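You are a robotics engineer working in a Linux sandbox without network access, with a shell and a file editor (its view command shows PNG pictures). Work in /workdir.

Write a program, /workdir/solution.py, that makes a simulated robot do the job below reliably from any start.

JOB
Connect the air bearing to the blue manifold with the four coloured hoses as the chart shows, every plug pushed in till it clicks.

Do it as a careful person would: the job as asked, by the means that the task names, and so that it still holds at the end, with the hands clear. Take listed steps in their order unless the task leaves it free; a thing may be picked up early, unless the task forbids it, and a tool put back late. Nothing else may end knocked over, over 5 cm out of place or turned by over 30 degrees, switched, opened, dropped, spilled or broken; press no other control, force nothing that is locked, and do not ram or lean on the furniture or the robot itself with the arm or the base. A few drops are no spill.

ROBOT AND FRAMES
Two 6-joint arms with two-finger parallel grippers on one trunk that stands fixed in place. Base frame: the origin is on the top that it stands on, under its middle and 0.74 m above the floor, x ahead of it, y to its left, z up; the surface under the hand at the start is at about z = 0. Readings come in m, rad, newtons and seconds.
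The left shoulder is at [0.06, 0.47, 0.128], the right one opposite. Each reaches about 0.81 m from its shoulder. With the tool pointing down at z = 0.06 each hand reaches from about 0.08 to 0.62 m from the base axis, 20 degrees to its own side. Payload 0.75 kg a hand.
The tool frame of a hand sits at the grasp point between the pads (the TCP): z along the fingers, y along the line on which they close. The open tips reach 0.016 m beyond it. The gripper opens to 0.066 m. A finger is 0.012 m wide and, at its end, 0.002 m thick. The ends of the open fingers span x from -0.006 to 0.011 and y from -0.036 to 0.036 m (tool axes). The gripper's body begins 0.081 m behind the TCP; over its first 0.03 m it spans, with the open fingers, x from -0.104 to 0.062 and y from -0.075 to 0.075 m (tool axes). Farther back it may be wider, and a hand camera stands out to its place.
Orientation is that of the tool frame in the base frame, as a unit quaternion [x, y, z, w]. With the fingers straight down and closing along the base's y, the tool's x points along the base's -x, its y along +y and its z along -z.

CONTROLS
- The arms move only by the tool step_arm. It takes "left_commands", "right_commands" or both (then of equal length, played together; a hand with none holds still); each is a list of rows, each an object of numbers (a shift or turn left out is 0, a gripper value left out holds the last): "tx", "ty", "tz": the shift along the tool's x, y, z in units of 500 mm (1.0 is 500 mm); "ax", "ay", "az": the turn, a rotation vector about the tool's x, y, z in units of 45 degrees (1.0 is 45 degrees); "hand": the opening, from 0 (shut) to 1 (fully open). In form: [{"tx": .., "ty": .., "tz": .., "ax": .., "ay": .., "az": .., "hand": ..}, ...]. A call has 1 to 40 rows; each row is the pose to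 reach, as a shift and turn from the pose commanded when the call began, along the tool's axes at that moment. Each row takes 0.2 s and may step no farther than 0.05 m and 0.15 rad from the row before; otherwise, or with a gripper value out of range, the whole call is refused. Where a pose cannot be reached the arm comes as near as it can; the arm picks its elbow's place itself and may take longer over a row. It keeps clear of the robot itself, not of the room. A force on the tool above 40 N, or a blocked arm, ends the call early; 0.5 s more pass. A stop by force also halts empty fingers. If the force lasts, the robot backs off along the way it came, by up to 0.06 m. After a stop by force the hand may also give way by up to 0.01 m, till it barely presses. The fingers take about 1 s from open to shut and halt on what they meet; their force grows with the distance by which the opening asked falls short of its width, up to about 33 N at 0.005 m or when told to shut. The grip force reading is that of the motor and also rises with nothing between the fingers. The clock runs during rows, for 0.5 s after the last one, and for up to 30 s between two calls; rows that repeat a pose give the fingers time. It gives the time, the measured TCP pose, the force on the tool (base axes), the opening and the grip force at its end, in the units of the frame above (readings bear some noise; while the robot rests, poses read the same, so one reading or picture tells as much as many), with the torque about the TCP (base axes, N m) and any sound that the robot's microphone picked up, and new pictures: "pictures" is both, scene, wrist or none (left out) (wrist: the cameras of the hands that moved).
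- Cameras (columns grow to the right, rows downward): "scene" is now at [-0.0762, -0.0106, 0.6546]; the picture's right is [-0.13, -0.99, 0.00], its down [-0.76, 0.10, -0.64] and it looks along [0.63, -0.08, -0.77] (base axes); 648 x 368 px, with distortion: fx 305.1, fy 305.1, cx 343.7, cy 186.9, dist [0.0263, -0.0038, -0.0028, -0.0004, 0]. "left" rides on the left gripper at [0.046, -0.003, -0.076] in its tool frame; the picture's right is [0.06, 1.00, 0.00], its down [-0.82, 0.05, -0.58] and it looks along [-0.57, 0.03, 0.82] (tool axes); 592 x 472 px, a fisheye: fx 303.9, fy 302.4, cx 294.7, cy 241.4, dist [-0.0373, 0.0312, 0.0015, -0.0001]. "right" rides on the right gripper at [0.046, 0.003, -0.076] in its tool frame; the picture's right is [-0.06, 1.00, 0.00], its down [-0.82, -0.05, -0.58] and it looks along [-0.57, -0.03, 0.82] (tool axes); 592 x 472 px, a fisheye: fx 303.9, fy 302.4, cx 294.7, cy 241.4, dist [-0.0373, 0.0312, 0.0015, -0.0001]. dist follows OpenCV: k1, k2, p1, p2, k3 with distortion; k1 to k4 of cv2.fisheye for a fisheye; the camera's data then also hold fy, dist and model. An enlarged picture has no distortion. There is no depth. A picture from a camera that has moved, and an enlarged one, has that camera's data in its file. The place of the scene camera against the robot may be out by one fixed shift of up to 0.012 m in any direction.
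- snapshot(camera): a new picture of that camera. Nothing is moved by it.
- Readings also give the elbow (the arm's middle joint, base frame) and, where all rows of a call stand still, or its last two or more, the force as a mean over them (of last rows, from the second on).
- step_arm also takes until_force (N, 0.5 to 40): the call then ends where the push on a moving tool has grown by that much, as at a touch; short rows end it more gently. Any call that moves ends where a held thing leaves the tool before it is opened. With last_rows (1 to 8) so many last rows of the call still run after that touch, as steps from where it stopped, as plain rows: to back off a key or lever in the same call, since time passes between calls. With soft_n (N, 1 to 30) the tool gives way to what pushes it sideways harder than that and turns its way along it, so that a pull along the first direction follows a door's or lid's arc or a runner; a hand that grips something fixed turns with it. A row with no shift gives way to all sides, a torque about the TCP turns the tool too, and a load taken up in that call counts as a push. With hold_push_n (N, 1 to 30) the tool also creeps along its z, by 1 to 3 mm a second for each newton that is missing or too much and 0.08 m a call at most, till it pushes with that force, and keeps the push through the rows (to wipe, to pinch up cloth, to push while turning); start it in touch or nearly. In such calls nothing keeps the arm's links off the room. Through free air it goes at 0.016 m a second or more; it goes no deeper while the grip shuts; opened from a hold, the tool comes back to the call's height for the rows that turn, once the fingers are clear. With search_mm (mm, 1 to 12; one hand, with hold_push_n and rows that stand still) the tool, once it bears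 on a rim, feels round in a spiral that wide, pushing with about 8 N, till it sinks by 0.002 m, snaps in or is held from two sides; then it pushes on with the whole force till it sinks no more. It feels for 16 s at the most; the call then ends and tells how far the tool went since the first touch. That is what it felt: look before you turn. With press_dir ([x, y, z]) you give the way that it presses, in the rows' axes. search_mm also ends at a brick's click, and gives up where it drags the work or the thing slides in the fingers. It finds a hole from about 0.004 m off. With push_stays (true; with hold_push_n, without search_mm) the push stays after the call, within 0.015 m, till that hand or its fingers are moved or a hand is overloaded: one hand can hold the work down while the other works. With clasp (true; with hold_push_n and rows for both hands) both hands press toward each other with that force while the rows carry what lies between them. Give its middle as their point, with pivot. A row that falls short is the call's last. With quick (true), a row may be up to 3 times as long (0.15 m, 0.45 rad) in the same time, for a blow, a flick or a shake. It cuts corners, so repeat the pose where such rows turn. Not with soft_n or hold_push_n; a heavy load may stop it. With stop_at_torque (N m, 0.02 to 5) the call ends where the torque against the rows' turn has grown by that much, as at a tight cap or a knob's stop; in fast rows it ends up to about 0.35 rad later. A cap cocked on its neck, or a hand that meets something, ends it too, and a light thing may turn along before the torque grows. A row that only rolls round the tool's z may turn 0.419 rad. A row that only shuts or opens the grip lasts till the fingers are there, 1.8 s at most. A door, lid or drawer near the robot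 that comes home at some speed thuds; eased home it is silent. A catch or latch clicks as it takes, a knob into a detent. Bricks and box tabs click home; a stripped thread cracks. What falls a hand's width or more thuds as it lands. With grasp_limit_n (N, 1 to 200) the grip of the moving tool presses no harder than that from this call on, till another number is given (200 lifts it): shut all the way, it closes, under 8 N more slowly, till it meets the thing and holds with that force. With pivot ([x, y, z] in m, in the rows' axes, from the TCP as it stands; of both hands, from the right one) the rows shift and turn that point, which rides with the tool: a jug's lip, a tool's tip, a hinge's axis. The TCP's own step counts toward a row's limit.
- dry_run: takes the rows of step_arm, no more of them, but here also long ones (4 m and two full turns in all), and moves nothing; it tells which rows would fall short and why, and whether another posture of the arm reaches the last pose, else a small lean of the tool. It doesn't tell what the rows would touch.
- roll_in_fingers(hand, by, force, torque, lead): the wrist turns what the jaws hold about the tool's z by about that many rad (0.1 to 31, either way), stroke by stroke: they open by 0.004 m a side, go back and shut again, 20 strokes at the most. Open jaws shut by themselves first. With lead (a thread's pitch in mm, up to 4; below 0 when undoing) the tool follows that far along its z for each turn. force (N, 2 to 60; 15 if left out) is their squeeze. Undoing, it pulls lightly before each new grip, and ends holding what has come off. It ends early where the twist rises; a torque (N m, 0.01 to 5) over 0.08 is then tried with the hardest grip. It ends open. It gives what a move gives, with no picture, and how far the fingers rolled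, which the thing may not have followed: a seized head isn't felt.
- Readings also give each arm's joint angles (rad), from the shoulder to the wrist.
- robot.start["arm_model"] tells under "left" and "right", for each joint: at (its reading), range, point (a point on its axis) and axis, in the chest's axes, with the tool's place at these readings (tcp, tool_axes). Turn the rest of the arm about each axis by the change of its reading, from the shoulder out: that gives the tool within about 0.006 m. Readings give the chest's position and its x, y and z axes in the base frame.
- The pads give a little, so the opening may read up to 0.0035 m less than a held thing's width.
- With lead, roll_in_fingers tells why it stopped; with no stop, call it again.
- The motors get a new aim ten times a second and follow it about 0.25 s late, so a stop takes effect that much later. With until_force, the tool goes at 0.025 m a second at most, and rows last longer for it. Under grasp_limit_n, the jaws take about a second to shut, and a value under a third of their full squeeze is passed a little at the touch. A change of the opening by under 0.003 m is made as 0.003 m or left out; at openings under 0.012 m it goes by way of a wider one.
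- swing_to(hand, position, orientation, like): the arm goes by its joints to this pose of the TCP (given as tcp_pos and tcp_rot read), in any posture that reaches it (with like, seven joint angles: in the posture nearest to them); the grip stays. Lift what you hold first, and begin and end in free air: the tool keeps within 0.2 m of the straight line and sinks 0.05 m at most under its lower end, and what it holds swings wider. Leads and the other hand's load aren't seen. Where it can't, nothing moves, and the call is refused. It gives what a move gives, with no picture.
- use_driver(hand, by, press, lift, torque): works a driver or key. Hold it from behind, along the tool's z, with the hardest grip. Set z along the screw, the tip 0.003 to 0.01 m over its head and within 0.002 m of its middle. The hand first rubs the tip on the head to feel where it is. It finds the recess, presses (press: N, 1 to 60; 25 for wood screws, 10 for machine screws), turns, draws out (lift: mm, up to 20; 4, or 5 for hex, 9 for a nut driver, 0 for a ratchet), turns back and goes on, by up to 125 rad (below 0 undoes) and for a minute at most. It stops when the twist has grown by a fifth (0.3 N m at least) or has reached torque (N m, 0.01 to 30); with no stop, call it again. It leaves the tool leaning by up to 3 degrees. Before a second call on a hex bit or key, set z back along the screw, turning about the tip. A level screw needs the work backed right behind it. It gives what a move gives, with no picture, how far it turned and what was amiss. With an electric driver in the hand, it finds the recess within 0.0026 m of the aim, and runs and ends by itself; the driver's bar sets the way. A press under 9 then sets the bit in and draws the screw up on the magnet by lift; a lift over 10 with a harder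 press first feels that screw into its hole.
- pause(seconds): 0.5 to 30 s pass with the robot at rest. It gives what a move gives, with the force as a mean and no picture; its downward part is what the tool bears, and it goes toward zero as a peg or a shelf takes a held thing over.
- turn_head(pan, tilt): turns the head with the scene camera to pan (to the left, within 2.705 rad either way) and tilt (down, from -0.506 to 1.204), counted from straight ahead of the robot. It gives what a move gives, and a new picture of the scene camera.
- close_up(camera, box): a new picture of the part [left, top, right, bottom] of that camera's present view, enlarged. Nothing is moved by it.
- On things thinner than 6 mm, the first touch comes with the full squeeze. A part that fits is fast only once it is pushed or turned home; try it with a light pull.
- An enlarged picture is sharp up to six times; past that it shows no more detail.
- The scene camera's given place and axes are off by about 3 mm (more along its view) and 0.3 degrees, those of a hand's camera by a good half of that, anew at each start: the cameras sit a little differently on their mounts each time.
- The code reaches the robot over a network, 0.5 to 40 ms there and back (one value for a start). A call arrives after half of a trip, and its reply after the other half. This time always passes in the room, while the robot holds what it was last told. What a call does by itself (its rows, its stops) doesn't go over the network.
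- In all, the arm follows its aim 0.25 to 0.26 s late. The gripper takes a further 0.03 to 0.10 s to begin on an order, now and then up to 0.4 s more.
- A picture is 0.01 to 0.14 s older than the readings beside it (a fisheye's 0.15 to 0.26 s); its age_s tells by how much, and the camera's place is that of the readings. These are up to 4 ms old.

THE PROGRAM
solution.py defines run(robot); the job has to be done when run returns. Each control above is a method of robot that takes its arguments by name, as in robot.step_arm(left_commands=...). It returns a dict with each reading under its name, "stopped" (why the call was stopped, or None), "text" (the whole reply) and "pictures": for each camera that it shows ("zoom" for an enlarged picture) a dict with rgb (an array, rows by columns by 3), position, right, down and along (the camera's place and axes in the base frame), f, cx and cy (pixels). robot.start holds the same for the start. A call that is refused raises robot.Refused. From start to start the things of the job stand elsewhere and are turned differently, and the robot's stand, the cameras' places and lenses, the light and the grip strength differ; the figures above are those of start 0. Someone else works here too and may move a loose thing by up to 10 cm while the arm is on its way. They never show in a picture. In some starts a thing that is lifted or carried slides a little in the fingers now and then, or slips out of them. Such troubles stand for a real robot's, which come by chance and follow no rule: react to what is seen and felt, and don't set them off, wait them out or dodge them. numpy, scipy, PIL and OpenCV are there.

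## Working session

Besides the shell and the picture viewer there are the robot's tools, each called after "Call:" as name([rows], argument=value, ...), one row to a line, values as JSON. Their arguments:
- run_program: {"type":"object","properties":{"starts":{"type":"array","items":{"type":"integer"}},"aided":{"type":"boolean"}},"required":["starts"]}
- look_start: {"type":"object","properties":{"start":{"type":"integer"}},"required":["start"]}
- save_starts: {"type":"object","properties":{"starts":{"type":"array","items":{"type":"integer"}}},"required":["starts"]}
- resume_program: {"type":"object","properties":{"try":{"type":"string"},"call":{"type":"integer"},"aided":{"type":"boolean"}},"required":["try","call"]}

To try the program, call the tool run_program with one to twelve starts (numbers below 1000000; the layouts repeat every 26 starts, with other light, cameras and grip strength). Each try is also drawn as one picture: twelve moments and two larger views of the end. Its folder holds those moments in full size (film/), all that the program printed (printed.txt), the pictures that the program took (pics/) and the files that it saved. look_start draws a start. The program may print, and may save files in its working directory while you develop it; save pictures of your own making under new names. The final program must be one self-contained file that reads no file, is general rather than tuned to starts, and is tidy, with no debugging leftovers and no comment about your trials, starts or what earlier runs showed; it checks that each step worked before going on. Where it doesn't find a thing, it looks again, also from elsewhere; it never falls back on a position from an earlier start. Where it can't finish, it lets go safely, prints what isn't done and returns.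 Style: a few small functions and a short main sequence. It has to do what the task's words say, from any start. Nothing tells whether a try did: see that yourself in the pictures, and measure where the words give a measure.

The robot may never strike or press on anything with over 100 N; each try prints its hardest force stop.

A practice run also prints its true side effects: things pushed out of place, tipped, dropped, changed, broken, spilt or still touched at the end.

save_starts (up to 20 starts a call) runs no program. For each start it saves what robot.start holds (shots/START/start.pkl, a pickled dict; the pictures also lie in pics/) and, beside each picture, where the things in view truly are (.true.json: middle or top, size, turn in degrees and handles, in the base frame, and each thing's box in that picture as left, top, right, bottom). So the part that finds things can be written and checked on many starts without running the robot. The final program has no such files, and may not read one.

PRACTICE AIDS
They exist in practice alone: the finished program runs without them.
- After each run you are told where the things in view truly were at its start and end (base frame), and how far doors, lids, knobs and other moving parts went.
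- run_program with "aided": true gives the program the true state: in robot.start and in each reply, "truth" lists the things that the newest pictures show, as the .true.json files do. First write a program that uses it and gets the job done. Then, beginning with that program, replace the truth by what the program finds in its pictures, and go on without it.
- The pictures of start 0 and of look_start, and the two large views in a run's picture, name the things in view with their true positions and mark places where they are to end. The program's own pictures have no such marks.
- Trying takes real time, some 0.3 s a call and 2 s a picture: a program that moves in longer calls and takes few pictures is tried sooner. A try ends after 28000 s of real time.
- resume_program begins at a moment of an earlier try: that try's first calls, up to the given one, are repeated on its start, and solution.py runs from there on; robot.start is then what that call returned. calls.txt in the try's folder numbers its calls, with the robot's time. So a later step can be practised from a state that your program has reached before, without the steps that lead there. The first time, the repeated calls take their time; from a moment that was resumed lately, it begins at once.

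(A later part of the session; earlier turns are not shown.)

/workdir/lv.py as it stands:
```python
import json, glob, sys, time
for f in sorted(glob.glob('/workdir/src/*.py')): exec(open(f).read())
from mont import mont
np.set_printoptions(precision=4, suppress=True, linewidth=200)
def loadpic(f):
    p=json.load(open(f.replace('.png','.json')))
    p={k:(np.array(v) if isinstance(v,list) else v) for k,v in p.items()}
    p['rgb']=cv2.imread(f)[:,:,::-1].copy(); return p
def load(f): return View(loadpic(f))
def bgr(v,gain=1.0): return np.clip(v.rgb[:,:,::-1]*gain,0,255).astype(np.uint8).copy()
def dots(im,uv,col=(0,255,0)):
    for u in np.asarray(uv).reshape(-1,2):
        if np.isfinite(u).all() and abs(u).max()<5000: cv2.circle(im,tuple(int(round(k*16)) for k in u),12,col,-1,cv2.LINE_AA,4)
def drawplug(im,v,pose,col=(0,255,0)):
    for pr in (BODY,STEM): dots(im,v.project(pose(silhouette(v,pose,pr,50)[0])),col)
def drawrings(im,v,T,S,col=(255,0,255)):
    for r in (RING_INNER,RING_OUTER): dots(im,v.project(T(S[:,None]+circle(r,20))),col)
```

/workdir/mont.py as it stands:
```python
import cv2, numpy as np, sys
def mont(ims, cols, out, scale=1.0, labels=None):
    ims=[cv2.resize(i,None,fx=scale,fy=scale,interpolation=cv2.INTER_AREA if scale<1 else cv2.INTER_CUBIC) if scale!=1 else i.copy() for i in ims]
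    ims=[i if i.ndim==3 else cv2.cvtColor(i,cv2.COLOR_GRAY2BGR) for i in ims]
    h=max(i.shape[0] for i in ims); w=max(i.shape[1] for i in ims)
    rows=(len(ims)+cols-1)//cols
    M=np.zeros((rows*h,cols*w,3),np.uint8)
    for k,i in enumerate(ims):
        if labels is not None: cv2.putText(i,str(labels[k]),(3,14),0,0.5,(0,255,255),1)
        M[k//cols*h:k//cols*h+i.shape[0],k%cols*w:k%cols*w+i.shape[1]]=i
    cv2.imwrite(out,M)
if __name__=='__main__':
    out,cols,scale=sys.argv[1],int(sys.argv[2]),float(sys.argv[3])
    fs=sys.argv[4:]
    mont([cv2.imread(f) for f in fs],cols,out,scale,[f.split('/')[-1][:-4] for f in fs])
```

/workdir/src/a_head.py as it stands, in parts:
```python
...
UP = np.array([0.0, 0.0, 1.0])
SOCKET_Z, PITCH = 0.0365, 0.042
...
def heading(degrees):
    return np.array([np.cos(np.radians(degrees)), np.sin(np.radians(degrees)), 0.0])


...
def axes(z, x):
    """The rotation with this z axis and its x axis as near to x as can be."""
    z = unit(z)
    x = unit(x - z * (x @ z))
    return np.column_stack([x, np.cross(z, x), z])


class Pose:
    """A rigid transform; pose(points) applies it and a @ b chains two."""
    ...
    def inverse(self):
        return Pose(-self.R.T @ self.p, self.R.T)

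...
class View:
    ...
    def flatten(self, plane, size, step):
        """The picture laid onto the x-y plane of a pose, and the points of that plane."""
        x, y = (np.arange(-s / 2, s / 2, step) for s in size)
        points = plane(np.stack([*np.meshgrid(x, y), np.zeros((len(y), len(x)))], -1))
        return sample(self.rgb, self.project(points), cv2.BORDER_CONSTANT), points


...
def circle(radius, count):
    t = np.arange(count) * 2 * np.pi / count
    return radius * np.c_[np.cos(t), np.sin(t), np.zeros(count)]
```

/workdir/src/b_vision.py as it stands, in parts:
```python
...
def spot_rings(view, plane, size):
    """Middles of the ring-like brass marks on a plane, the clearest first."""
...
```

Call:
run_program(starts=[2,3,4,5,6,7,8,9,10,11,12,13])

```text
start 2: the program ran to its end; ended at 3 s after 6 calls; force stops 0; side effects: none; picture: runs/018_start2/film.png
truly, at the start (base frame, m): blue test hose middle [0.482, 0.216, 0.004]; blue hose plug middle [0.439, 0.129, 0.008], turned 160.0 degrees; blue hose plug middle [0.503, 0.121, 0.008], turned 172.0 degrees; yellow test hose middle [0.29, -0.441, 0.004]; yellow hose plug middle [0.221, -0.373, 0.008], turned -157.0 degrees; yellow hose plug middle [0.279, -0.345, 0.008], turned 31.0 degrees; red test hose middle [0.25, 0.221, 0.004]; red hose plug middle [0.234, 0.126, 0.008], turned 10.0 degrees; red hose plug middle [0.297, 0.136, 0.008], turned -172.0 degrees; green test hose middle [0.376, -0.436, 0.004]; green hose plug middle [0.352, -0.342, 0.008], turned 171.0 degrees; green hose plug middle [0.416, -0.347, 0.008], turned 168.0 degrees; hose chart middle [0.64, -0.221, 0.133], turned -89.0 degrees
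truly, at the end (base frame, m): blue test hose middle [0.482, 0.216, 0.004]; blue hose plug middle [0.439, 0.129, 0.008], turned 160.0 degrees; blue hose plug middle [0.503, 0.121, 0.008], turned 172.0 degrees; yellow test hose middle [0.29, -0.441, 0.004]; yellow hose plug middle [0.221, -0.373, 0.008], turned -157.0 degrees; yellow hose plug middle [0.279, -0.345, 0.008], turned 31.0 degrees; red test hose middle [0.25, 0.221, 0.004]; red hose plug middle [0.234, 0.126, 0.008], turned 10.0 degrees; red hose plug middle [0.297, 0.136, 0.008], turned -172.0 degrees; green test hose middle [0.376, -0.436, 0.004]; green hose plug middle [0.352, -0.342, 0.008], turned 171.0 degrees; green hose plug middle [0.416, -0.347, 0.008], turned 168.0 degrees

start 3: the program ran to its end; ended at 4 s after 6 calls; force stops 0; side effects: none; picture: runs/018_start3/film.png
truly, at the start (base frame, m): blue test hose middle [0.378, 0.299, 0.004]; blue hose plug middle [0.334, 0.213, 0.008], turned 160.0 degrees; blue hose plug middle [0.398, 0.204, 0.008], turned 171.0 degrees; yellow test hose middle [0.287, -0.353, 0.004]; yellow hose plug middle [0.256, -0.262, 0.008], turned 177.0 degrees; yellow hose plug middle [0.32, -0.262, 0.008], turned 4.0 degrees; red test hose middle [0.182, 0.305, 0.004]; red hose plug middle [0.203, 0.21, 0.008], turned 33.0 degrees; red hose plug middle [0.257, 0.244, 0.008], turned -150.0 degrees; green test hose middle [0.416, -0.349, 0.004]; green hose plug middle [0.367, -0.266, 0.008], turned -173.0 degrees; green hose plug middle [0.43, -0.254, 0.008], turned -176.0 degrees; hose chart middle [0.58, 0.006, 0.133], turned -85.0 degrees
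truly, at the end (base frame, m): blue test hose middle [0.378, 0.299, 0.004]; blue hose plug middle [0.334, 0.213, 0.008], turned 160.0 degrees; blue hose plug middle [0.398, 0.204, 0.008], turned 171.0 degrees; yellow test hose middle [0.287, -0.353, 0.004]; yellow hose plug middle [0.256, -0.262, 0.008], turned 177.0 degrees; yellow hose plug middle [0.32, -0.262, 0.008], turned 4.0 degrees; red test hose middle [0.182, 0.305, 0.004]; red hose plug middle [0.203, 0.21, 0.008], turned 33.0 degrees; red hose plug middle [0.257, 0.244, 0.008], turned -150.0 degrees; green test hose middle [0.416, -0.349, 0.004]; green hose plug middle [0.367, -0.266, 0.008], turned -173.0 degrees; green hose plug middle [0.43, -0.254, 0.008], turned -176.0 degrees

start 4: the program ran to its end; ended at 4 s after 6 calls; force stops 0; side effects: none; picture: runs/018_start4/film.png
truly, at the start (base frame, m): blue test hose middle [0.457, 0.324, 0.004]; blue hose plug middle [0.436, 0.23, 0.008], turned 174.0 degrees; blue hose plug middle [0.5, 0.237, 0.008], turned -175.0 degrees; yellow test hose middle [0.278, -0.213, 0.004]; yellow hose plug middle [0.199, -0.157, 0.008], turned -148.0 degrees; yellow hose plug middle [0.25, -0.12, 0.008], turned 8.0 degrees; red test hose middle [0.234, 0.327, 0.004]; red hose plug middle [0.161, 0.265, 0.008], turned -30.0 degrees; red hose plug middle [0.216, 0.232, 0.008], turned 148.0 degrees; green test hose middle [0.499, -0.292, 0.004]; green hose plug middle [0.424, -0.231, 0.008], turned -152.0 degrees; green hose plug middle [0.478, -0.198, 0.008], turned -155.0 degrees; hose chart middle [0.65, 0.021, 0.133], turned -86.0 degrees
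truly, at the end (base frame, m): blue test hose middle [0.457, 0.324, 0.004]; blue hose plug middle [0.436, 0.23, 0.008], turned 174.0 degrees; blue hose plug middle [0.5, 0.237, 0.008], turned -175.0 degrees; yellow test hose middle [0.278, -0.213, 0.004]; yellow hose plug middle [0.199, -0.157, 0.008], turned -148.0 degrees; yellow hose plug middle [0.25, -0.12, 0.008], turned 8.0 degrees; red test hose middle [0.234, 0.327, 0.004]; red hose plug middle [0.161, 0.265, 0.008], turned -30.0 degrees; red hose plug middle [0.216, 0.232, 0.008], turned 148.0 degrees; green test hose middle [0.499, -0.292, 0.004]; green hose plug middle [0.424, -0.231, 0.008], turned -152.0 degrees; green hose plug middle [0.478, -0.198, 0.008], turned -155.0 degrees

start 5: the program ran to its end; ended at 4 s after 6 calls; force stops 0; side effects: none; picture: runs/018_start5/film.png
truly, at the start (base frame, m): blue test hose middle [0.416, 0.281, 0.004]; blue hose plug middle [0.361, 0.2, 0.008], turned 153.0 degrees; blue hose plug middle [0.423, 0.184, 0.008], turned 164.0 degrees; yellow test hose middle [0.21, -0.396, 0.004]; yellow hose plug middle [0.162, -0.312, 0.008], turned -172.0 degrees; yellow hose plug middle [0.224, -0.3, 0.008], turned 11.0 degrees; red test hose middle [0.145, 0.292, 0.004]; red hose plug middle [0.09, 0.213, 0.008], turned -15.0 degrees; red hose plug middle [0.152, 0.196, 0.008], turned 163.0 degrees; green test hose middle [0.272, -0.318, 0.004]; green hose plug middle [0.287, -0.22, 0.008], turned 144.0 degrees; green hose plug middle [0.34, -0.255, 0.008], turned 140.0 degrees; hose chart middle [0.522, -0.088, 0.133], turned -93.0 degrees
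truly, at the end (base frame, m): blue test hose middle [0.416, 0.281, 0.004]; blue hose plug middle [0.361, 0.2, 0.008], turned 153.0 degrees; blue hose plug middle [0.423, 0.184, 0.008], turned 164.0 degrees; yellow test hose middle [0.21, -0.396, 0.004]; yellow hose plug middle [0.162, -0.312, 0.008], turned -172.0 degrees; yellow hose plug middle [0.224, -0.3, 0.008], turned 11.0 degrees; red test hose middle [0.145, 0.292, 0.004]; red hose plug middle [0.09, 0.213, 0.008], turned -15.0 degrees; red hose plug middle [0.152, 0.196, 0.008], turned 163.0 degrees; green test hose middle [0.272, -0.318, 0.004]; green hose plug middle [0.287, -0.22, 0.008], turned 144.0 degrees; green hose plug middle [0.34, -0.255, 0.008], turned 140.0 degrees

start 6: the program ran to its end; ended at 4 s after 6 calls; force stops 0; side effects: none; picture: runs/018_start6/film.png
truly, at the start (base frame, m): blue test hose middle [0.324, 0.336, 0.004]; blue hose plug middle [0.33, 0.239, 0.008], turned -170.0 degrees; blue hose plug middle [0.389, 0.264, 0.008], turned -158.0 degrees; yellow test hose middle [0.123, -0.248, 0.004]; yellow hose plug middle [0.129, -0.152, 0.008], turned 154.0 degrees; yellow hose plug middle [0.189, -0.176, 0.008], turned -19.0 degrees; red test hose middle [0.133, 0.291, 0.004]; red hose plug middle [0.137, 0.194, 0.008], turned 22.0 degrees; red hose plug middle [0.196, 0.218, 0.008], turned -160.0 degrees; green test hose middle [0.435, -0.363, 0.004]; green hose plug middle [0.422, -0.267, 0.008], turned 165.0 degrees; green hose plug middle [0.485, -0.28, 0.008], turned 162.0 degrees; hose chart middle [0.568, 0.005, 0.133], turned -83.0 degrees
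truly, at the end (base frame, m): blue test hose middle [0.324, 0.336, 0.004]; blue hose plug middle [0.33, 0.239, 0.008], turned -170.0 degrees; blue hose plug middle [0.389, 0.264, 0.008], turned -158.0 degrees; yellow test hose middle [0.123, -0.248, 0.004]; yellow hose plug middle [0.129, -0.152, 0.008], turned 154.0 degrees; yellow hose plug middle [0.189, -0.176, 0.008], turned -19.0 degrees; red test hose middle [0.133, 0.291, 0.004]; red hose plug middle [0.137, 0.194, 0.008], turned 22.0 degrees; red hose plug middle [0.196, 0.218, 0.008], turned -160.0 degrees; green test hose middle [0.435, -0.363, 0.004]; green hose plug middle [0.422, -0.267, 0.008], turned 165.0 degrees; green hose plug middle [0.485, -0.28, 0.008], turned 162.0 degrees

start 7: the program ran to its end; ended at 3 s after 6 calls; force stops 0; side effects: none; picture: runs/018_start7/film.png
truly, at the start (base frame, m): blue test hose middle [0.418, 0.206, 0.004]; blue hose plug middle [0.354, 0.134, 0.008], turned 145.0 degrees; blue hose plug middle [0.413, 0.109, 0.008], turned 156.0 degrees; yellow test hose middle [0.248, -0.509, 0.004]; yellow hose plug middle [0.23, -0.414, 0.008], turned 168.0 degrees; yellow hose plug middle [0.293, -0.424, 0.008], turned -4.0 degrees; red test hose middle [0.178, 0.14, 0.004]; red hose plug middle [0.105, 0.077, 0.008], turned -29.0 degrees; red hose plug middle [0.16, 0.045, 0.008], turned 149.0 degrees; green test hose middle [0.447, -0.39, 0.004]; green hose plug middle [0.4, -0.306, 0.008], turned 161.0 degrees; green hose plug middle [0.463, -0.294, 0.008], turned -177.0 degrees; hose chart middle [0.608, -0.078, 0.133], turned -91.0 degrees
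truly, at the end (base frame, m): blue test hose middle [0.418, 0.206, 0.004]; blue hose plug middle [0.354, 0.134, 0.008], turned 145.0 degrees; blue hose plug middle [0.413, 0.109, 0.008], turned 156.0 degrees; yellow test hose middle [0.248, -0.509, 0.004]; yellow hose plug middle [0.23, -0.414, 0.008], turned 168.0 degrees; yellow hose plug middle [0.293, -0.424, 0.008], turned -4.0 degrees; red test hose middle [0.178, 0.14, 0.004]; red hose plug middle [0.105, 0.077, 0.008], turned -29.0 degrees; red hose plug middle [0.16, 0.045, 0.008], turned 149.0 degrees; green test hose middle [0.447, -0.39, 0.004]; green hose plug middle [0.4, -0.306, 0.008], turned 161.0 degrees; green hose plug middle [0.463, -0.294, 0.008], turned -177.0 degrees

start 8: the program ran to its end; ended at 3 s after 6 calls; force stops 0; side effects: none; picture: runs/018_start8/film.png
truly, at the start (base frame, m): blue test hose middle [0.369, 0.256, 0.004]; blue hose plug middle [0.3, 0.188, 0.008], turned 142.0 degrees; blue hose plug middle [0.358, 0.16, 0.008], turned 153.0 degrees; yellow test hose middle [0.115, -0.3, 0.004]; yellow hose plug middle [0.081, -0.21, 0.008], turned 178.0 degrees; yellow hose plug middle [0.144, -0.208, 0.008], turned 6.0 degrees; red test hose middle [0.22, 0.053, 0.027]; red hose plug middle [0.128, 0.029, 0.008], turned -37.0 degrees; red hose plug middle [0.18, -0.013, 0.008], turned -28.0 degrees; green test hose middle [0.349, -0.361, 0.004]; green hose plug middle [0.32, -0.268, 0.008], turned 174.0 degrees; green hose plug middle [0.384, -0.27, 0.008], turned 171.0 degrees; hose chart middle [0.529, -0.03, 0.133], turned -92.0 degrees
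truly, at the end (base frame, m): blue test hose middle [0.369, 0.256, 0.004]; blue hose plug middle [0.3, 0.188, 0.008], turned 142.0 degrees; blue hose plug middle [0.358, 0.16, 0.008], turned 153.0 degrees; yellow test hose middle [0.115, -0.3, 0.004]; yellow hose plug middle [0.081, -0.21, 0.008], turned 178.0 degrees; yellow hose plug middle [0.144, -0.208, 0.008], turned 6.0 degrees; red test hose middle [0.22, 0.053, 0.027]; red hose plug middle [0.128, 0.029, 0.008], turned -37.0 degrees; red hose plug middle [0.18, -0.013, 0.008], turned -28.0 degrees; green test hose middle [0.349, -0.361, 0.004]; green hose plug middle [0.32, -0.268, 0.008], turned 174.0 degrees; green hose plug middle [0.384, -0.27, 0.008], turned 171.0 degrees

start 9: the program ran to its end; ended at 4 s after 6 calls; force stops 0; side effects: none; picture: runs/018_start9/film.png
truly, at the start (base frame, m): blue test hose middle [0.399, 0.328, 0.004]; blue hose plug middle [0.365, 0.238, 0.008], turned 166.0 degrees; blue hose plug middle [0.429, 0.236, 0.008], turned 177.0 degrees; yellow test hose middle [0.189, -0.297, 0.004]; yellow hose plug middle [0.154, -0.208, 0.008], turned 179.0 degrees; yellow hose plug middle [0.218, -0.205, 0.008], turned 17.0 degrees; red test hose middle [0.165, 0.306, 0.004]; red hose plug middle [0.158, 0.21, 0.008], turned 16.0 degrees; red hose plug middle [0.22, 0.226, 0.008], turned -166.0 degrees; green test hose middle [0.263, -0.335, 0.004]; green hose plug middle [0.284, -0.24, 0.008], turned 144.0 degrees; green hose plug middle [0.338, -0.274, 0.008], turned 142.0 degrees; hose chart middle [0.587, -0.017, 0.133], turned -87.0 degrees
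truly, at the end (base frame, m): blue test hose middle [0.399, 0.328, 0.004]; blue hose plug middle [0.365, 0.238, 0.008], turned 166.0 degrees; blue hose plug middle [0.429, 0.236, 0.008], turned 177.0 degrees; yellow test hose middle [0.189, -0.297, 0.004]; yellow hose plug middle [0.154, -0.208, 0.008], turned 179.0 degrees; yellow hose plug middle [0.218, -0.205, 0.008], turned 17.0 degrees; red test hose middle [0.165, 0.306, 0.004]; red hose plug middle [0.158, 0.21, 0.008], turned 16.0 degrees; red hose plug middle [0.22, 0.226, 0.008], turned -166.0 degrees; green test hose middle [0.263, -0.335, 0.004]; green hose plug middle [0.284, -0.24, 0.008], turned 144.0 degrees; green hose plug middle [0.338, -0.274, 0.008], turned 142.0 degrees

start 10: the program ran to its end; ended at 4 s after 6 calls; force stops 0; side effects: none; picture: runs/018_start10/film.png
truly, at the start (base frame, m): blue test hose middle [0.3, 0.301, 0.004]; blue hose plug middle [0.23, 0.233, 0.008], turned 141.0 degrees; blue hose plug middle [0.287, 0.205, 0.008], turned 152.0 degrees; yellow test hose middle [0.221, -0.337, 0.004]; yellow hose plug middle [0.158, -0.263, 0.008], turned -162.0 degrees; yellow hose plug middle [0.217, -0.24, 0.008], turned 26.0 degrees; red test hose middle [0.114, 0.277, 0.004]; red hose plug middle [0.044, 0.21, 0.008], turned -26.0 degrees; red hose plug middle [0.101, 0.181, 0.008], turned 152.0 degrees; green test hose middle [0.347, -0.285, 0.004]; green hose plug middle [0.292, -0.205, 0.008], turned -169.0 degrees; green hose plug middle [0.354, -0.188, 0.008], turned -172.0 degrees; hose chart middle [0.506, 0.005, 0.133], turned -86.0 degrees
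truly, at the end (base frame, m): blue test hose middle [0.3, 0.301, 0.004]; blue hose plug middle [0.23, 0.233, 0.008], turned 141.0 degrees; blue hose plug middle [0.287, 0.205, 0.008], turned 152.0 degrees; yellow test hose middle [0.221, -0.337, 0.004]; yellow hose plug middle [0.158, -0.263, 0.008], turned -162.0 degrees; yellow hose plug middle [0.217, -0.24, 0.008], turned 26.0 degrees; red test hose middle [0.114, 0.277, 0.004]; red hose plug middle [0.044, 0.21, 0.008], turned -26.0 degrees; red hose plug middle [0.101, 0.181, 0.008], turned 152.0 degrees; green test hose middle [0.347, -0.285, 0.004]; green hose plug middle [0.292, -0.205, 0.008], turned -169.0 degrees; green hose plug middle [0.354, -0.188, 0.008], turned -172.0 degrees

start 11: the program ran to its end; ended at 3 s after 6 calls; force stops 0; side effects: none; picture: runs/018_start11/film.png
truly, at the start (base frame, m): blue test hose middle [0.44, 0.139, 0.004]; blue hose plug middle [0.394, 0.054, 0.008], turned 158.0 degrees; blue hose plug middle [0.457, 0.044, 0.008], turned 169.0 degrees; yellow test hose middle [0.242, -0.508, 0.004]; yellow hose plug middle [0.257, -0.413, 0.008], turned 149.0 degrees; yellow hose plug middle [0.313, -0.443, 0.008], turned -24.0 degrees; red test hose middle [0.256, 0.121, 0.004]; red hose plug middle [0.254, 0.024, 0.008], turned 19.0 degrees; red hose plug middle [0.315, 0.044, 0.008], turned -163.0 degrees; green test hose middle [0.437, -0.512, 0.004]; green hose plug middle [0.425, -0.416, 0.008], turned 164.0 degrees; green hose plug middle [0.487, -0.429, 0.008], turned 161.0 degrees; hose chart middle [0.664, -0.234, 0.133], turned -89.0 degrees
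truly, at the end (base frame, m): blue test hose middle [0.44, 0.139, 0.004]; blue hose plug middle [0.394, 0.054, 0.008], turned 158.0 degrees; blue hose plug middle [0.457, 0.044, 0.008], turned 169.0 degrees; yellow test hose middle [0.242, -0.508, 0.004]; yellow hose plug middle [0.257, -0.413, 0.008], turned 149.0 degrees; yellow hose plug middle [0.313, -0.443, 0.008], turned -24.0 degrees; red test hose middle [0.256, 0.121, 0.004]; red hose plug middle [0.254, 0.024, 0.008], turned 19.0 degrees; red hose plug middle [0.315, 0.044, 0.008], turned -163.0 degrees; green test hose middle [0.437, -0.512, 0.004]; green hose plug middle [0.425, -0.416, 0.008], turned 164.0 degrees; green hose plug middle [0.487, -0.429, 0.008], turned 161.0 degrees

start 12: the program ran to its end; ended at 3 s after 6 calls; force stops 0; side effects: none; picture: runs/018_start12/film.png
truly, at the start (base frame, m): blue test hose middle [0.331, 0.223, 0.004]; blue hose plug middle [0.323, 0.127, 0.008], turned -178.0 degrees; blue hose plug middle [0.385, 0.143, 0.008], turned -166.0 degrees; yellow test hose middle [0.15, -0.289, 0.004]; yellow hose plug middle [0.075, -0.228, 0.008], turned -152.0 degrees; yellow hose plug middle [0.129, -0.194, 0.008], turned 36.0 degrees; red test hose middle [0.234, 0.224, 0.004]; red hose plug middle [0.16, 0.163, 0.008], turned -31.0 degrees; red hose plug middle [0.214, 0.13, 0.008], turned 147.0 degrees; green test hose middle [0.302, -0.401, 0.004]; green hose plug middle [0.315, -0.305, 0.008], turned 149.0 degrees; green hose plug middle [0.372, -0.334, 0.008], turned 146.0 degrees; hose chart middle [0.544, -0.062, 0.133], turned -95.0 degrees
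truly, at the end (base frame, m): blue test hose middle [0.331, 0.223, 0.004]; blue hose plug middle [0.323, 0.127, 0.008], turned -178.0 degrees; blue hose plug middle [0.385, 0.143, 0.008], turned -166.0 degrees; yellow test hose middle [0.15, -0.289, 0.004]; yellow hose plug middle [0.075, -0.228, 0.008], turned -152.0 degrees; yellow hose plug middle [0.129, -0.194, 0.008], turned 36.0 degrees; red test hose middle [0.234, 0.224, 0.004]; red hose plug middle [0.16, 0.163, 0.008], turned -31.0 degrees; red hose plug middle [0.214, 0.13, 0.008], turned 147.0 degrees; green test hose middle [0.302, -0.401, 0.004]; green hose plug middle [0.315, -0.305, 0.008], turned 149.0 degrees; green hose plug middle [0.372, -0.334, 0.008], turned 146.0 degrees

start 13: the program ran to its end; ended at 4 s after 6 calls; force stops 0; side effects: none; picture: runs/018_start13/film.png
truly, at the start (base frame, m): blue test hose middle [0.334, 0.282, 0.004]; blue hose plug middle [0.303, 0.19, 0.008], turned 168.0 degrees; blue hose plug middle [0.367, 0.191, 0.008], turned 180.0 degrees; yellow test hose middle [0.088, -0.276, 0.004]; yellow hose plug middle [0.087, -0.179, 0.008], turned 159.0 degrees; yellow hose plug middle [0.148, -0.199, 0.008], turned -14.0 degrees; red test hose middle [0.149, 0.193, 0.004]; red hose plug middle [0.08, 0.126, 0.008], turned -26.0 degrees; red hose plug middle [0.137, 0.097, 0.008], turned 152.0 degrees; green test hose middle [0.376, -0.404, 0.004]; green hose plug middle [0.348, -0.311, 0.008], turned 174.0 degrees; green hose plug middle [0.412, -0.314, 0.008], turned 170.0 degrees; hose chart middle [0.504, 0.002, 0.133], turned -92.0 degrees
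truly, at the end (base frame, m): blue test hose middle [0.334, 0.282, 0.004]; blue hose plug middle [0.303, 0.19, 0.008], turned 168.0 degrees; blue hose plug middle [0.367, 0.191, 0.008], turned 180.0 degrees; yellow test hose middle [0.088, -0.276, 0.004]; yellow hose plug middle [0.087, -0.179, 0.008], turned 159.0 degrees; yellow hose plug middle [0.148, -0.199, 0.008], turned -14.0 degrees; red test hose middle [0.149, 0.193, 0.004]; red hose plug middle [0.08, 0.126, 0.008], turned -26.0 degrees; red hose plug middle [0.137, 0.097, 0.008], turned 152.0 degrees; green test hose middle [0.376, -0.404, 0.004]; green hose plug middle [0.348, -0.311, 0.008], turned 174.0 degrees; green hose plug middle [0.412, -0.314, 0.008], turned 170.0 degrees
```

Call:
run_program(starts=[14,15,16,17,18,19,20,21,22,23,24,25])

```text
start 14: the program ran to its end; ended at 4 s after 6 calls; force stops 0; side effects: none; picture: runs/019_start14/film.png
truly, at the start (base frame, m): blue test hose middle [0.4, 0.342, 0.004]; blue hose plug middle [0.358, 0.254, 0.008], turned 161.0 degrees; blue hose plug middle [0.422, 0.247, 0.008], turned 173.0 degrees; yellow test hose middle [0.093, -0.308, 0.004]; yellow hose plug middle [0.122, -0.216, 0.008], turned 140.0 degrees; yellow hose plug middle [0.174, -0.254, 0.008], turned -33.0 degrees; red test hose middle [0.214, 0.302, 0.004]; red hose plug middle [0.231, 0.207, 0.008], turned 30.0 degrees; red hose plug middle [0.287, 0.239, 0.008], turned -152.0 degrees; green test hose middle [0.26, -0.276, 0.004]; green hose plug middle [0.245, -0.18, 0.008], turned 166.0 degrees; green hose plug middle [0.308, -0.192, 0.008], turned 163.0 degrees; hose chart middle [0.479, -0.041, 0.133], turned -85.0 degrees
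truly, at the end (base frame, m): blue test hose middle [0.4, 0.342, 0.004]; blue hose plug middle [0.358, 0.254, 0.008], turned 161.0 degrees; blue hose plug middle [0.422, 0.247, 0.008], turned 173.0 degrees; yellow test hose middle [0.093, -0.308, 0.004]; yellow hose plug middle [0.122, -0.216, 0.008], turned 140.0 degrees; yellow hose plug middle [0.174, -0.254, 0.008], turned -33.0 degrees; red test hose middle [0.214, 0.302, 0.004]; red hose plug middle [0.231, 0.207, 0.008], turned 30.0 degrees; red hose plug middle [0.287, 0.239, 0.008], turned -152.0 degrees; green test hose middle [0.26, -0.276, 0.004]; green hose plug middle [0.245, -0.18, 0.008], turned 166.0 degrees; green hose plug middle [0.308, -0.192, 0.008], turned 163.0 degrees

start 15: the program ran to its end; ended at 4 s after 6 calls; force stops 0; side effects: none; picture: runs/019_start15/film.png
truly, at the start (base frame, m): blue test hose middle [0.401, 0.314, 0.004]; blue hose plug middle [0.344, 0.236, 0.008], turned 150.0 degrees; blue hose plug middle [0.405, 0.217, 0.008], turned 161.0 degrees; yellow test hose middle [0.153, -0.267, 0.004]; yellow hose plug middle [0.084, -0.199, 0.008], turned -156.0 degrees; yellow hose plug middle [0.141, -0.171, 0.008], turned 31.0 degrees; red test hose middle [0.122, 0.299, 0.004]; red hose plug middle [0.072, 0.216, 0.008], turned -11.0 degrees; red hose plug middle [0.135, 0.203, 0.008], turned 167.0 degrees; green test hose middle [0.273, -0.309, 0.004]; green hose plug middle [0.234, -0.22, 0.008], turned -179.0 degrees; green hose plug middle [0.298, -0.216, 0.008], turned 137.0 degrees; hose chart middle [0.505, -0.105, 0.133], turned -89.0 degrees
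truly, at the end (base frame, m): blue test hose middle [0.401, 0.314, 0.004]; blue hose plug middle [0.344, 0.236, 0.008], turned 150.0 degrees; blue hose plug middle [0.405, 0.217, 0.008], turned 161.0 degrees; yellow test hose middle [0.153, -0.267, 0.004]; yellow hose plug middle [0.084, -0.199, 0.008], turned -156.0 degrees; yellow hose plug middle [0.141, -0.171, 0.008], turned 31.0 degrees; red test hose middle [0.122, 0.299, 0.004]; red hose plug middle [0.072, 0.216, 0.008], turned -11.0 degrees; red hose plug middle [0.135, 0.203, 0.008], turned 167.0 degrees; green test hose middle [0.273, -0.309, 0.004]; green hose plug middle [0.234, -0.22, 0.008], turned -179.0 degrees; green hose plug middle [0.298, -0.216, 0.008], turned 137.0 degrees

start 16: the program ran to its end; ended at 4 s after 6 calls; force stops 0; side effects: none; picture: runs/019_start16/film.png
truly, at the start (base frame, m): blue test hose middle [0.427, 0.278, 0.004]; blue hose plug middle [0.354, 0.215, 0.008], turned 137.0 degrees; blue hose plug middle [0.409, 0.183, 0.008], turned 149.0 degrees; yellow test hose middle [0.099, -0.272, 0.004]; yellow hose plug middle [0.132, -0.181, 0.008], turned 138.0 degrees; yellow hose plug middle [0.182, -0.221, 0.008], turned -35.0 degrees; red test hose middle [0.107, 0.261, 0.004]; red hose plug middle [0.1, 0.164, 0.008], turned 16.0 degrees; red hose plug middle [0.162, 0.181, 0.008], turned -167.0 degrees; green test hose middle [0.415, -0.398, 0.004]; green hose plug middle [0.343, -0.333, 0.008], turned -155.0 degrees; green hose plug middle [0.399, -0.303, 0.008], turned -158.0 degrees; hose chart middle [0.588, -0.058, 0.133], turned -91.0 degrees
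truly, at the end (base frame, m): blue test hose middle [0.427, 0.278, 0.004]; blue hose plug middle [0.354, 0.215, 0.008], turned 137.0 degrees; blue hose plug middle [0.409, 0.183, 0.008], turned 149.0 degrees; yellow test hose middle [0.099, -0.272, 0.004]; yellow hose plug middle [0.132, -0.181, 0.008], turned 138.0 degrees; yellow hose plug middle [0.182, -0.221, 0.008], turned -35.0 degrees; red test hose middle [0.107, 0.261, 0.004]; red hose plug middle [0.1, 0.164, 0.008], turned 16.0 degrees; red hose plug middle [0.162, 0.181, 0.008], turned -167.0 degrees; green test hose middle [0.415, -0.398, 0.004]; green hose plug middle [0.343, -0.333, 0.008], turned -155.0 degrees; green hose plug middle [0.399, -0.303, 0.008], turned -158.0 degrees

start 17: the program ran to its end; ended at 5 s after 6 calls; force stops 0; side effects: none; picture: runs/019_start17/film.png
truly, at the start (base frame, m): blue test hose middle [0.387, 0.194, 0.004]; blue hose plug middle [0.319, 0.124, 0.008], turned 143.0 degrees; blue hose plug middle [0.377, 0.097, 0.008], turned 154.0 degrees; yellow test hose middle [0.051, -0.265, 0.004]; yellow hose plug middle [0.081, -0.174, 0.008], turned 139.0 degrees; yellow hose plug middle [0.132, -0.213, 0.008], turned -33.0 degrees; red test hose middle [0.103, 0.164, 0.004]; red hose plug middle [0.135, 0.073, 0.008], turned 39.0 degrees; red hose plug middle [0.185, 0.113, 0.008], turned -143.0 degrees; green test hose middle [0.31, -0.426, 0.004]; green hose plug middle [0.321, -0.329, 0.008], turned 151.0 degrees; green hose plug middle [0.378, -0.357, 0.008], turned 147.0 degrees; hose chart middle [0.562, -0.024, 0.133], turned -92.0 degrees
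truly, at the end (base frame, m): blue test hose middle [0.387, 0.194, 0.004]; blue hose plug middle [0.319, 0.124, 0.008], turned 143.0 degrees; blue hose plug middle [0.377, 0.097, 0.008], turned 154.0 degrees; yellow test hose middle [0.051, -0.265, 0.004]; yellow hose plug middle [0.081, -0.174, 0.008], turned 139.0 degrees; yellow hose plug middle [0.132, -0.213, 0.008], turned -33.0 degrees; red test hose middle [0.103, 0.164, 0.004]; red hose plug middle [0.135, 0.073, 0.008], turned 39.0 degrees; red hose plug middle [0.185, 0.113, 0.008], turned -143.0 degrees; green test hose middle [0.31, -0.426, 0.004]; green hose plug middle [0.321, -0.329, 0.008], turned 151.0 degrees; green hose plug middle [0.378, -0.357, 0.008], turned 147.0 degrees; hose chart middle [0.562, -0.024, 0.133], turned -92.0 degrees

start 18: the program ran to its end; ended at 4 s after 6 calls; force stops 0; side effects: none; picture: runs/019_start18/film.png
truly, at the start (base frame, m): blue test hose middle [0.298, 0.245, 0.004]; blue hose plug middle [0.329, 0.15, 0.008], turned -145.0 degrees; blue hose plug middle [0.388, 0.203, 0.008], turned -136.0 degrees; yellow test hose middle [0.232, -0.392, 0.004]; yellow hose plug middle [0.187, -0.306, 0.008], turned -175.0 degrees; yellow hose plug middle [0.251, -0.297, 0.008], turned 12.0 degrees; red test hose middle [0.216, 0.306, 0.009]; red hose plug middle [0.193, 0.226, 0.01], turned -169.0 degrees; red hose plug middle [0.219, 0.217, 0.008], turned 177.0 degrees; green test hose middle [0.474, -0.33, 0.004]; green hose plug middle [0.437, -0.24, 0.008], turned 180.0 degrees; green hose plug middle [0.501, -0.237, 0.008], turned 176.0 degrees; hose chart middle [0.586, 0.092, 0.133], turned -98.0 degrees
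truly, at the end (base frame, m): blue test hose middle [0.298, 0.245, 0.004]; blue hose plug middle [0.329, 0.15, 0.008], turned -145.0 degrees; blue hose plug middle [0.388, 0.203, 0.008], turned -136.0 degrees; yellow test hose middle [0.232, -0.392, 0.004]; yellow hose plug middle [0.187, -0.306, 0.008], turned -175.0 degrees; yellow hose plug middle [0.251, -0.297, 0.008], turned 12.0 degrees; red test hose middle [0.216, 0.306, 0.009]; red hose plug middle [0.193, 0.226, 0.01], turned -169.0 degrees; red hose plug middle [0.219, 0.217, 0.008], turned 177.0 degrees; green test hose middle [0.474, -0.33, 0.004]; green hose plug middle [0.437, -0.24, 0.008], turned 180.0 degrees; green hose plug middle [0.501, -0.237, 0.008], turned 176.0 degrees

start 19: the program ran to its end; ended at 3 s after 6 calls; force stops 0; side effects: none; picture: runs/019_start19/film.png
truly, at the start (base frame, m): blue test hose middle [0.372, 0.153, 0.004]; blue hose plug middle [0.364, 0.056, 0.008], turned -178.0 degrees; blue hose plug middle [0.426, 0.072, 0.008], turned -167.0 degrees; yellow test hose middle [0.293, -0.486, 0.004]; yellow hose plug middle [0.222, -0.421, 0.008], turned -155.0 degrees; yellow hose plug middle [0.278, -0.391, 0.008], turned 33.0 degrees; red test hose middle [0.2, 0.092, 0.004]; red hose plug middle [0.124, 0.032, 0.008], turned -32.0 degrees; red hose plug middle [0.178, -0.003, 0.008], turned 146.0 degrees; green test hose middle [0.382, -0.492, 0.004]; green hose plug middle [0.337, -0.406, 0.008], turned -176.0 degrees; green hose plug middle [0.401, -0.397, 0.008], turned -179.0 degrees; hose chart middle [0.582, -0.124, 0.133], turned -91.0 degrees
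truly, at the end (base frame, m): blue test hose middle [0.372, 0.153, 0.004]; blue hose plug middle [0.364, 0.056, 0.008], turned -178.0 degrees; blue hose plug middle [0.426, 0.072, 0.008], turned -167.0 degrees; yellow test hose middle [0.293, -0.486, 0.004]; yellow hose plug middle [0.222, -0.421, 0.008], turned -155.0 degrees; yellow hose plug middle [0.278, -0.391, 0.008], turned 33.0 degrees; red test hose middle [0.2, 0.092, 0.004]; red hose plug middle [0.124, 0.032, 0.008], turned -32.0 degrees; red hose plug middle [0.178, -0.003, 0.008], turned 146.0 degrees; green test hose middle [0.382, -0.492, 0.004]; green hose plug middle [0.337, -0.406, 0.008], turned -176.0 degrees; green hose plug middle [0.401, -0.397, 0.008], turned -179.0 degrees

start 20: the program ran to its end; ended at 3 s after 6 calls; force stops 0; side effects: none; picture: runs/019_start20/film.png
truly, at the start (base frame, m): blue test hose middle [0.327, 0.172, 0.004]; blue hose plug middle [0.334, 0.076, 0.008], turned -169.0 degrees; blue hose plug middle [0.393, 0.101, 0.008], turned -158.0 degrees; yellow test hose middle [0.238, -0.466, 0.004]; yellow hose plug middle [0.22, -0.371, 0.008], turned 168.0 degrees; yellow hose plug middle [0.284, -0.38, 0.008], turned -5.0 degrees; red test hose middle [0.131, 0.075, 0.004]; red hose plug middle [0.15, -0.019, 0.008], turned 31.0 degrees; red hose plug middle [0.206, 0.013, 0.008], turned -151.0 degrees; green test hose middle [0.37, -0.521, 0.004]; green hose plug middle [0.341, -0.429, 0.008], turned 174.0 degrees; green hose plug middle [0.405, -0.431, 0.008], turned 171.0 degrees; hose chart middle [0.56, -0.155, 0.133], turned -85.0 degrees
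truly, at the end (base frame, m): blue test hose middle [0.327, 0.172, 0.004]; blue hose plug middle [0.334, 0.076, 0.008], turned -169.0 degrees; blue hose plug middle [0.393, 0.101, 0.008], turned -158.0 degrees; yellow test hose middle [0.238, -0.466, 0.004]; yellow hose plug middle [0.22, -0.371, 0.008], turned 168.0 degrees; yellow hose plug middle [0.284, -0.38, 0.008], turned -5.0 degrees; red test hose middle [0.131, 0.075, 0.004]; red hose plug middle [0.15, -0.019, 0.008], turned 31.0 degrees; red hose plug middle [0.206, 0.013, 0.008], turned -151.0 degrees; green test hose middle [0.37, -0.521, 0.004]; green hose plug middle [0.341, -0.429, 0.008], turned 174.0 degrees; green hose plug middle [0.405, -0.431, 0.008], turned 171.0 degrees

start 21: the program ran to its end; ended at 4 s after 6 calls; force stops 0; side effects: none; picture: runs/019_start21/film.png
truly, at the start (base frame, m): blue test hose middle [0.371, 0.194, 0.004]; blue hose plug middle [0.343, 0.101, 0.008], turned 170.0 degrees; blue hose plug middle [0.407, 0.104, 0.008], turned -179.0 degrees; yellow test hose middle [0.231, -0.418, 0.004]; yellow hose plug middle [0.199, -0.327, 0.008], turned 177.0 degrees; yellow hose plug middle [0.263, -0.327, 0.008], turned 4.0 degrees; red test hose middle [0.13, 0.232, 0.004]; red hose plug middle [0.094, 0.142, 0.008], turned -1.0 degrees; red hose plug middle [0.158, 0.139, 0.008], turned 176.0 degrees; green test hose middle [0.363, -0.412, 0.004]; green hose plug middle [0.337, -0.318, 0.008], turned 172.0 degrees; green hose plug middle [0.401, -0.323, 0.008], turned 169.0 degrees; hose chart middle [0.565, -0.13, 0.133], turned -93.0 degrees
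truly, at the end (base frame, m): blue test hose middle [0.371, 0.194, 0.004]; blue hose plug middle [0.343, 0.101, 0.008], turned 170.0 degrees; blue hose plug middle [0.407, 0.104, 0.008], turned -179.0 degrees; yellow test hose middle [0.231, -0.418, 0.004]; yellow hose plug middle [0.199, -0.327, 0.008], turned 177.0 degrees; yellow hose plug middle [0.263, -0.327, 0.008], turned 4.0 degrees; red test hose middle [0.13, 0.232, 0.004]; red hose plug middle [0.094, 0.142, 0.008], turned -1.0 degrees; red hose plug middle [0.158, 0.139, 0.008], turned 176.0 degrees; green test hose middle [0.363, -0.412, 0.004]; green hose plug middle [0.337, -0.318, 0.008], turned 172.0 degrees; green hose plug middle [0.401, -0.323, 0.008], turned 169.0 degrees

start 22: the program ran to its end; ended at 4 s after 6 calls; force stops 0; side effects: none; picture: runs/019_start22/film.png
truly, at the start (base frame, m): blue test hose middle [0.336, 0.239, 0.004]; blue hose plug middle [0.354, 0.144, 0.008], turned -163.0 degrees; blue hose plug middle [0.409, 0.176, 0.008], turned -151.0 degrees; yellow test hose middle [0.064, -0.267, 0.004]; yellow hose plug middle [0.085, -0.173, 0.008], turned 145.0 degrees; yellow hose plug middle [0.14, -0.207, 0.008], turned -22.0 degrees; red test hose middle [0.181, 0.292, 0.004]; red hose plug middle [0.167, 0.196, 0.008], turned 11.0 degrees; red hose plug middle [0.23, 0.208, 0.008], turned -171.0 degrees; green test hose middle [0.269, -0.358, 0.004]; green hose plug middle [0.299, -0.266, 0.008], turned 139.0 degrees; green hose plug middle [0.35, -0.305, 0.008], turned 136.0 degrees; hose chart middle [0.516, -0.096, 0.133], turned -89.0 degrees
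truly, at the end (base frame, m): blue test hose middle [0.336, 0.239, 0.004]; blue hose plug middle [0.354, 0.144, 0.008], turned -163.0 degrees; blue hose plug middle [0.409, 0.176, 0.008], turned -151.0 degrees; yellow test hose middle [0.064, -0.267, 0.004]; yellow hose plug middle [0.085, -0.173, 0.008], turned 145.0 degrees; yellow hose plug middle [0.14, -0.207, 0.008], turned -22.0 degrees; red test hose middle [0.181, 0.292, 0.004]; red hose plug middle [0.167, 0.196, 0.008], turned 11.0 degrees; red hose plug middle [0.23, 0.208, 0.008], turned -171.0 degrees; green test hose middle [0.269, -0.358, 0.004]; green hose plug middle [0.299, -0.266, 0.008], turned 139.0 degrees; green hose plug middle [0.35, -0.305, 0.008], turned 136.0 degrees

start 23: the program ran to its end; ended at 4 s after 6 calls; force stops 0; side effects: none; picture: runs/019_start23/film.png
truly, at the start (base frame, m): blue test hose middle [0.351, 0.272, 0.004]; blue hose plug middle [0.312, 0.184, 0.008], turned 163.0 degrees; blue hose plug middle [0.376, 0.178, 0.008], turned 174.0 degrees; yellow test hose middle [0.239, -0.364, 0.004]; yellow hose plug middle [0.16, -0.308, 0.008], turned -148.0 degrees; yellow hose plug middle [0.212, -0.27, 0.008], turned 40.0 degrees; red test hose middle [0.033, 0.217, 0.004]; red hose plug middle [0.062, 0.125, 0.008], turned 37.0 degrees; red hose plug middle [0.113, 0.163, 0.008], turned -145.0 degrees; green test hose middle [0.35, -0.41, 0.004]; green hose plug middle [0.298, -0.329, 0.008], turned -170.0 degrees; green hose plug middle [0.36, -0.314, 0.008], turned -174.0 degrees; hose chart middle [0.533, -0.049, 0.133], turned -93.0 degrees
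truly, at the end (base frame, m): blue test hose middle [0.351, 0.272, 0.004]; blue hose plug middle [0.312, 0.184, 0.008], turned 163.0 degrees; blue hose plug middle [0.376, 0.178, 0.008], turned 174.0 degrees; yellow test hose middle [0.239, -0.364, 0.004]; yellow hose plug middle [0.16, -0.308, 0.008], turned -148.0 degrees; yellow hose plug middle [0.212, -0.27, 0.008], turned 40.0 degrees; red test hose middle [0.033, 0.217, 0.004]; red hose plug middle [0.062, 0.125, 0.008], turned 37.0 degrees; red hose plug middle [0.113, 0.163, 0.008], turned -145.0 degrees; green test hose middle [0.35, -0.41, 0.004]; green hose plug middle [0.298, -0.329, 0.008], turned -170.0 degrees; green hose plug middle [0.36, -0.314, 0.008], turned -174.0 degrees

start 24: the program ran to its end; ended at 3 s after 6 calls; force stops 0; side effects: none; picture: runs/019_start24/film.png
truly, at the start (base frame, m): blue test hose middle [0.375, 0.138, 0.004]; blue hose plug middle [0.383, 0.042, 0.008], turned -169.0 degrees; blue hose plug middle [0.441, 0.067, 0.008], turned -158.0 degrees; yellow test hose middle [0.247, -0.472, 0.004]; yellow hose plug middle [0.196, -0.39, 0.008], turned -170.0 degrees; yellow hose plug middle [0.258, -0.376, 0.008], turned 17.0 degrees; red test hose middle [0.185, 0.134, 0.004]; red hose plug middle [0.18, 0.037, 0.008], turned 17.0 degrees; red hose plug middle [0.241, 0.055, 0.008], turned -165.0 degrees; green test hose middle [0.359, -0.457, 0.004]; green hose plug middle [0.345, -0.361, 0.008], turned 160.0 degrees; green hose plug middle [0.408, -0.374, 0.008], turned 162.0 degrees; hose chart middle [0.555, -0.203, 0.133], turned -87.0 degrees
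truly, at the end (base frame, m): blue test hose middle [0.375, 0.138, 0.004]; blue hose plug middle [0.383, 0.042, 0.008], turned -169.0 degrees; blue hose plug middle [0.441, 0.067, 0.008], turned -158.0 degrees; yellow test hose middle [0.247, -0.472, 0.004]; yellow hose plug middle [0.196, -0.39, 0.008], turned -170.0 degrees; yellow hose plug middle [0.258, -0.376, 0.008], turned 17.0 degrees; red test hose middle [0.185, 0.134, 0.004]; red hose plug middle [0.18, 0.037, 0.008], turned 17.0 degrees; red hose plug middle [0.241, 0.055, 0.008], turned -165.0 degrees; green test hose middle [0.359, -0.457, 0.004]; green hose plug middle [0.345, -0.361, 0.008], turned 160.0 degrees; green hose plug middle [0.408, -0.374, 0.008], turned 162.0 degrees; hose chart middle [0.555, -0.203, 0.133], turned -87.0 degrees

start 25: the program ran to its end; ended at 4 s after 6 calls; force stops 0; side effects: none; picture: runs/019_start25/film.png
truly, at the start (base frame, m): blue test hose middle [0.349, 0.212, 0.004]; blue hose plug middle [0.317, 0.121, 0.008], turned 167.0 degrees; blue hose plug middle [0.381, 0.12, 0.008], turned 179.0 degrees; yellow test hose middle [0.294, -0.394, 0.004]; yellow hose plug middle [0.253, -0.306, 0.008], turned -177.0 degrees; yellow hose plug middle [0.317, -0.299, 0.008], turned 10.0 degrees; red test hose middle [0.261, 0.206, 0.004]; red hose plug middle [0.189, 0.141, 0.008], turned -28.0 degrees; red hose plug middle [0.246, 0.111, 0.008], turned 150.0 degrees; green test hose middle [0.537, -0.37, 0.004]; green hose plug middle [0.458, -0.314, 0.008], turned -149.0 degrees; green hose plug middle [0.51, -0.277, 0.008], turned -152.0 degrees; hose chart middle [0.57, -0.007, 0.133], turned -98.0 degrees
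truly, at the end (base frame, m): blue test hose middle [0.349, 0.212, 0.004]; blue hose plug middle [0.317, 0.121, 0.008], turned 167.0 degrees; blue hose plug middle [0.381, 0.12, 0.008], turned 179.0 degrees; yellow test hose middle [0.294, -0.394, 0.004]; yellow hose plug middle [0.253, -0.306, 0.008], turned -177.0 degrees; yellow hose plug middle [0.317, -0.299, 0.008], turned 10.0 degrees; red test hose middle [0.261, 0.206, 0.004]; red hose plug middle [0.189, 0.141, 0.008], turned -28.0 degrees; red hose plug middle [0.246, 0.111, 0.008], turned 150.0 degrees; green test hose middle [0.537, -0.37, 0.004]; green hose plug middle [0.458, -0.314, 0.008], turned -149.0 degrees; green hose plug middle [0.51, -0.277, 0.008], turned -152.0 degrees
```

```bash
cd /workdir && mkdir -p survey && for s in $(seq 0 25); do d=$(ls -d runs/01[789]_start$s); ln -sfn ../$d/pics survey/$s; done; cat > t6.py <<'EOF'
from lv import *
tiles=[]
for s in range(26):
    v=load(f'survey/{s}/003_zoom.png')
    plane=Pose([0.3,-0.03,SOCKET_Z],axes(-UP,heading(-90))); plane=Pose([0.3,-0.03,SOCKET_Z],np.array([[0,-1,0],[-1,0,0],[0,0,-1.]]))
    pts=spot_rings(v,plane,(0.46,0.44))
    flat,P=v.flatten(plane,(0.46,0.44),0.002)
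    im=np.clip(flat[:,:,::-1]*1.5,0,255).astype(np.uint8).copy()
    for k,p in enumerate(pts[:14]):
        q=plane.inverse()(p); cv2.circle(im,(int((q[0]+0.23)/0.002),int((q[1]+0.22)/0.002)),7,(0,255,0) if k<8 else (255,0,255),1)
    cv2.putText(im,str(s),(2,12),0,0.45,(0,255,255),1); tiles.append(im)
tiles+= [np.zeros_like(im)]*2
cv2.imwrite('tmp/m.png',np.vstack([np.hstack(tiles[i*7:i*7+7]) for i in range(4)]))
EOF
python3 t6.py
```

```text
(no output)
```

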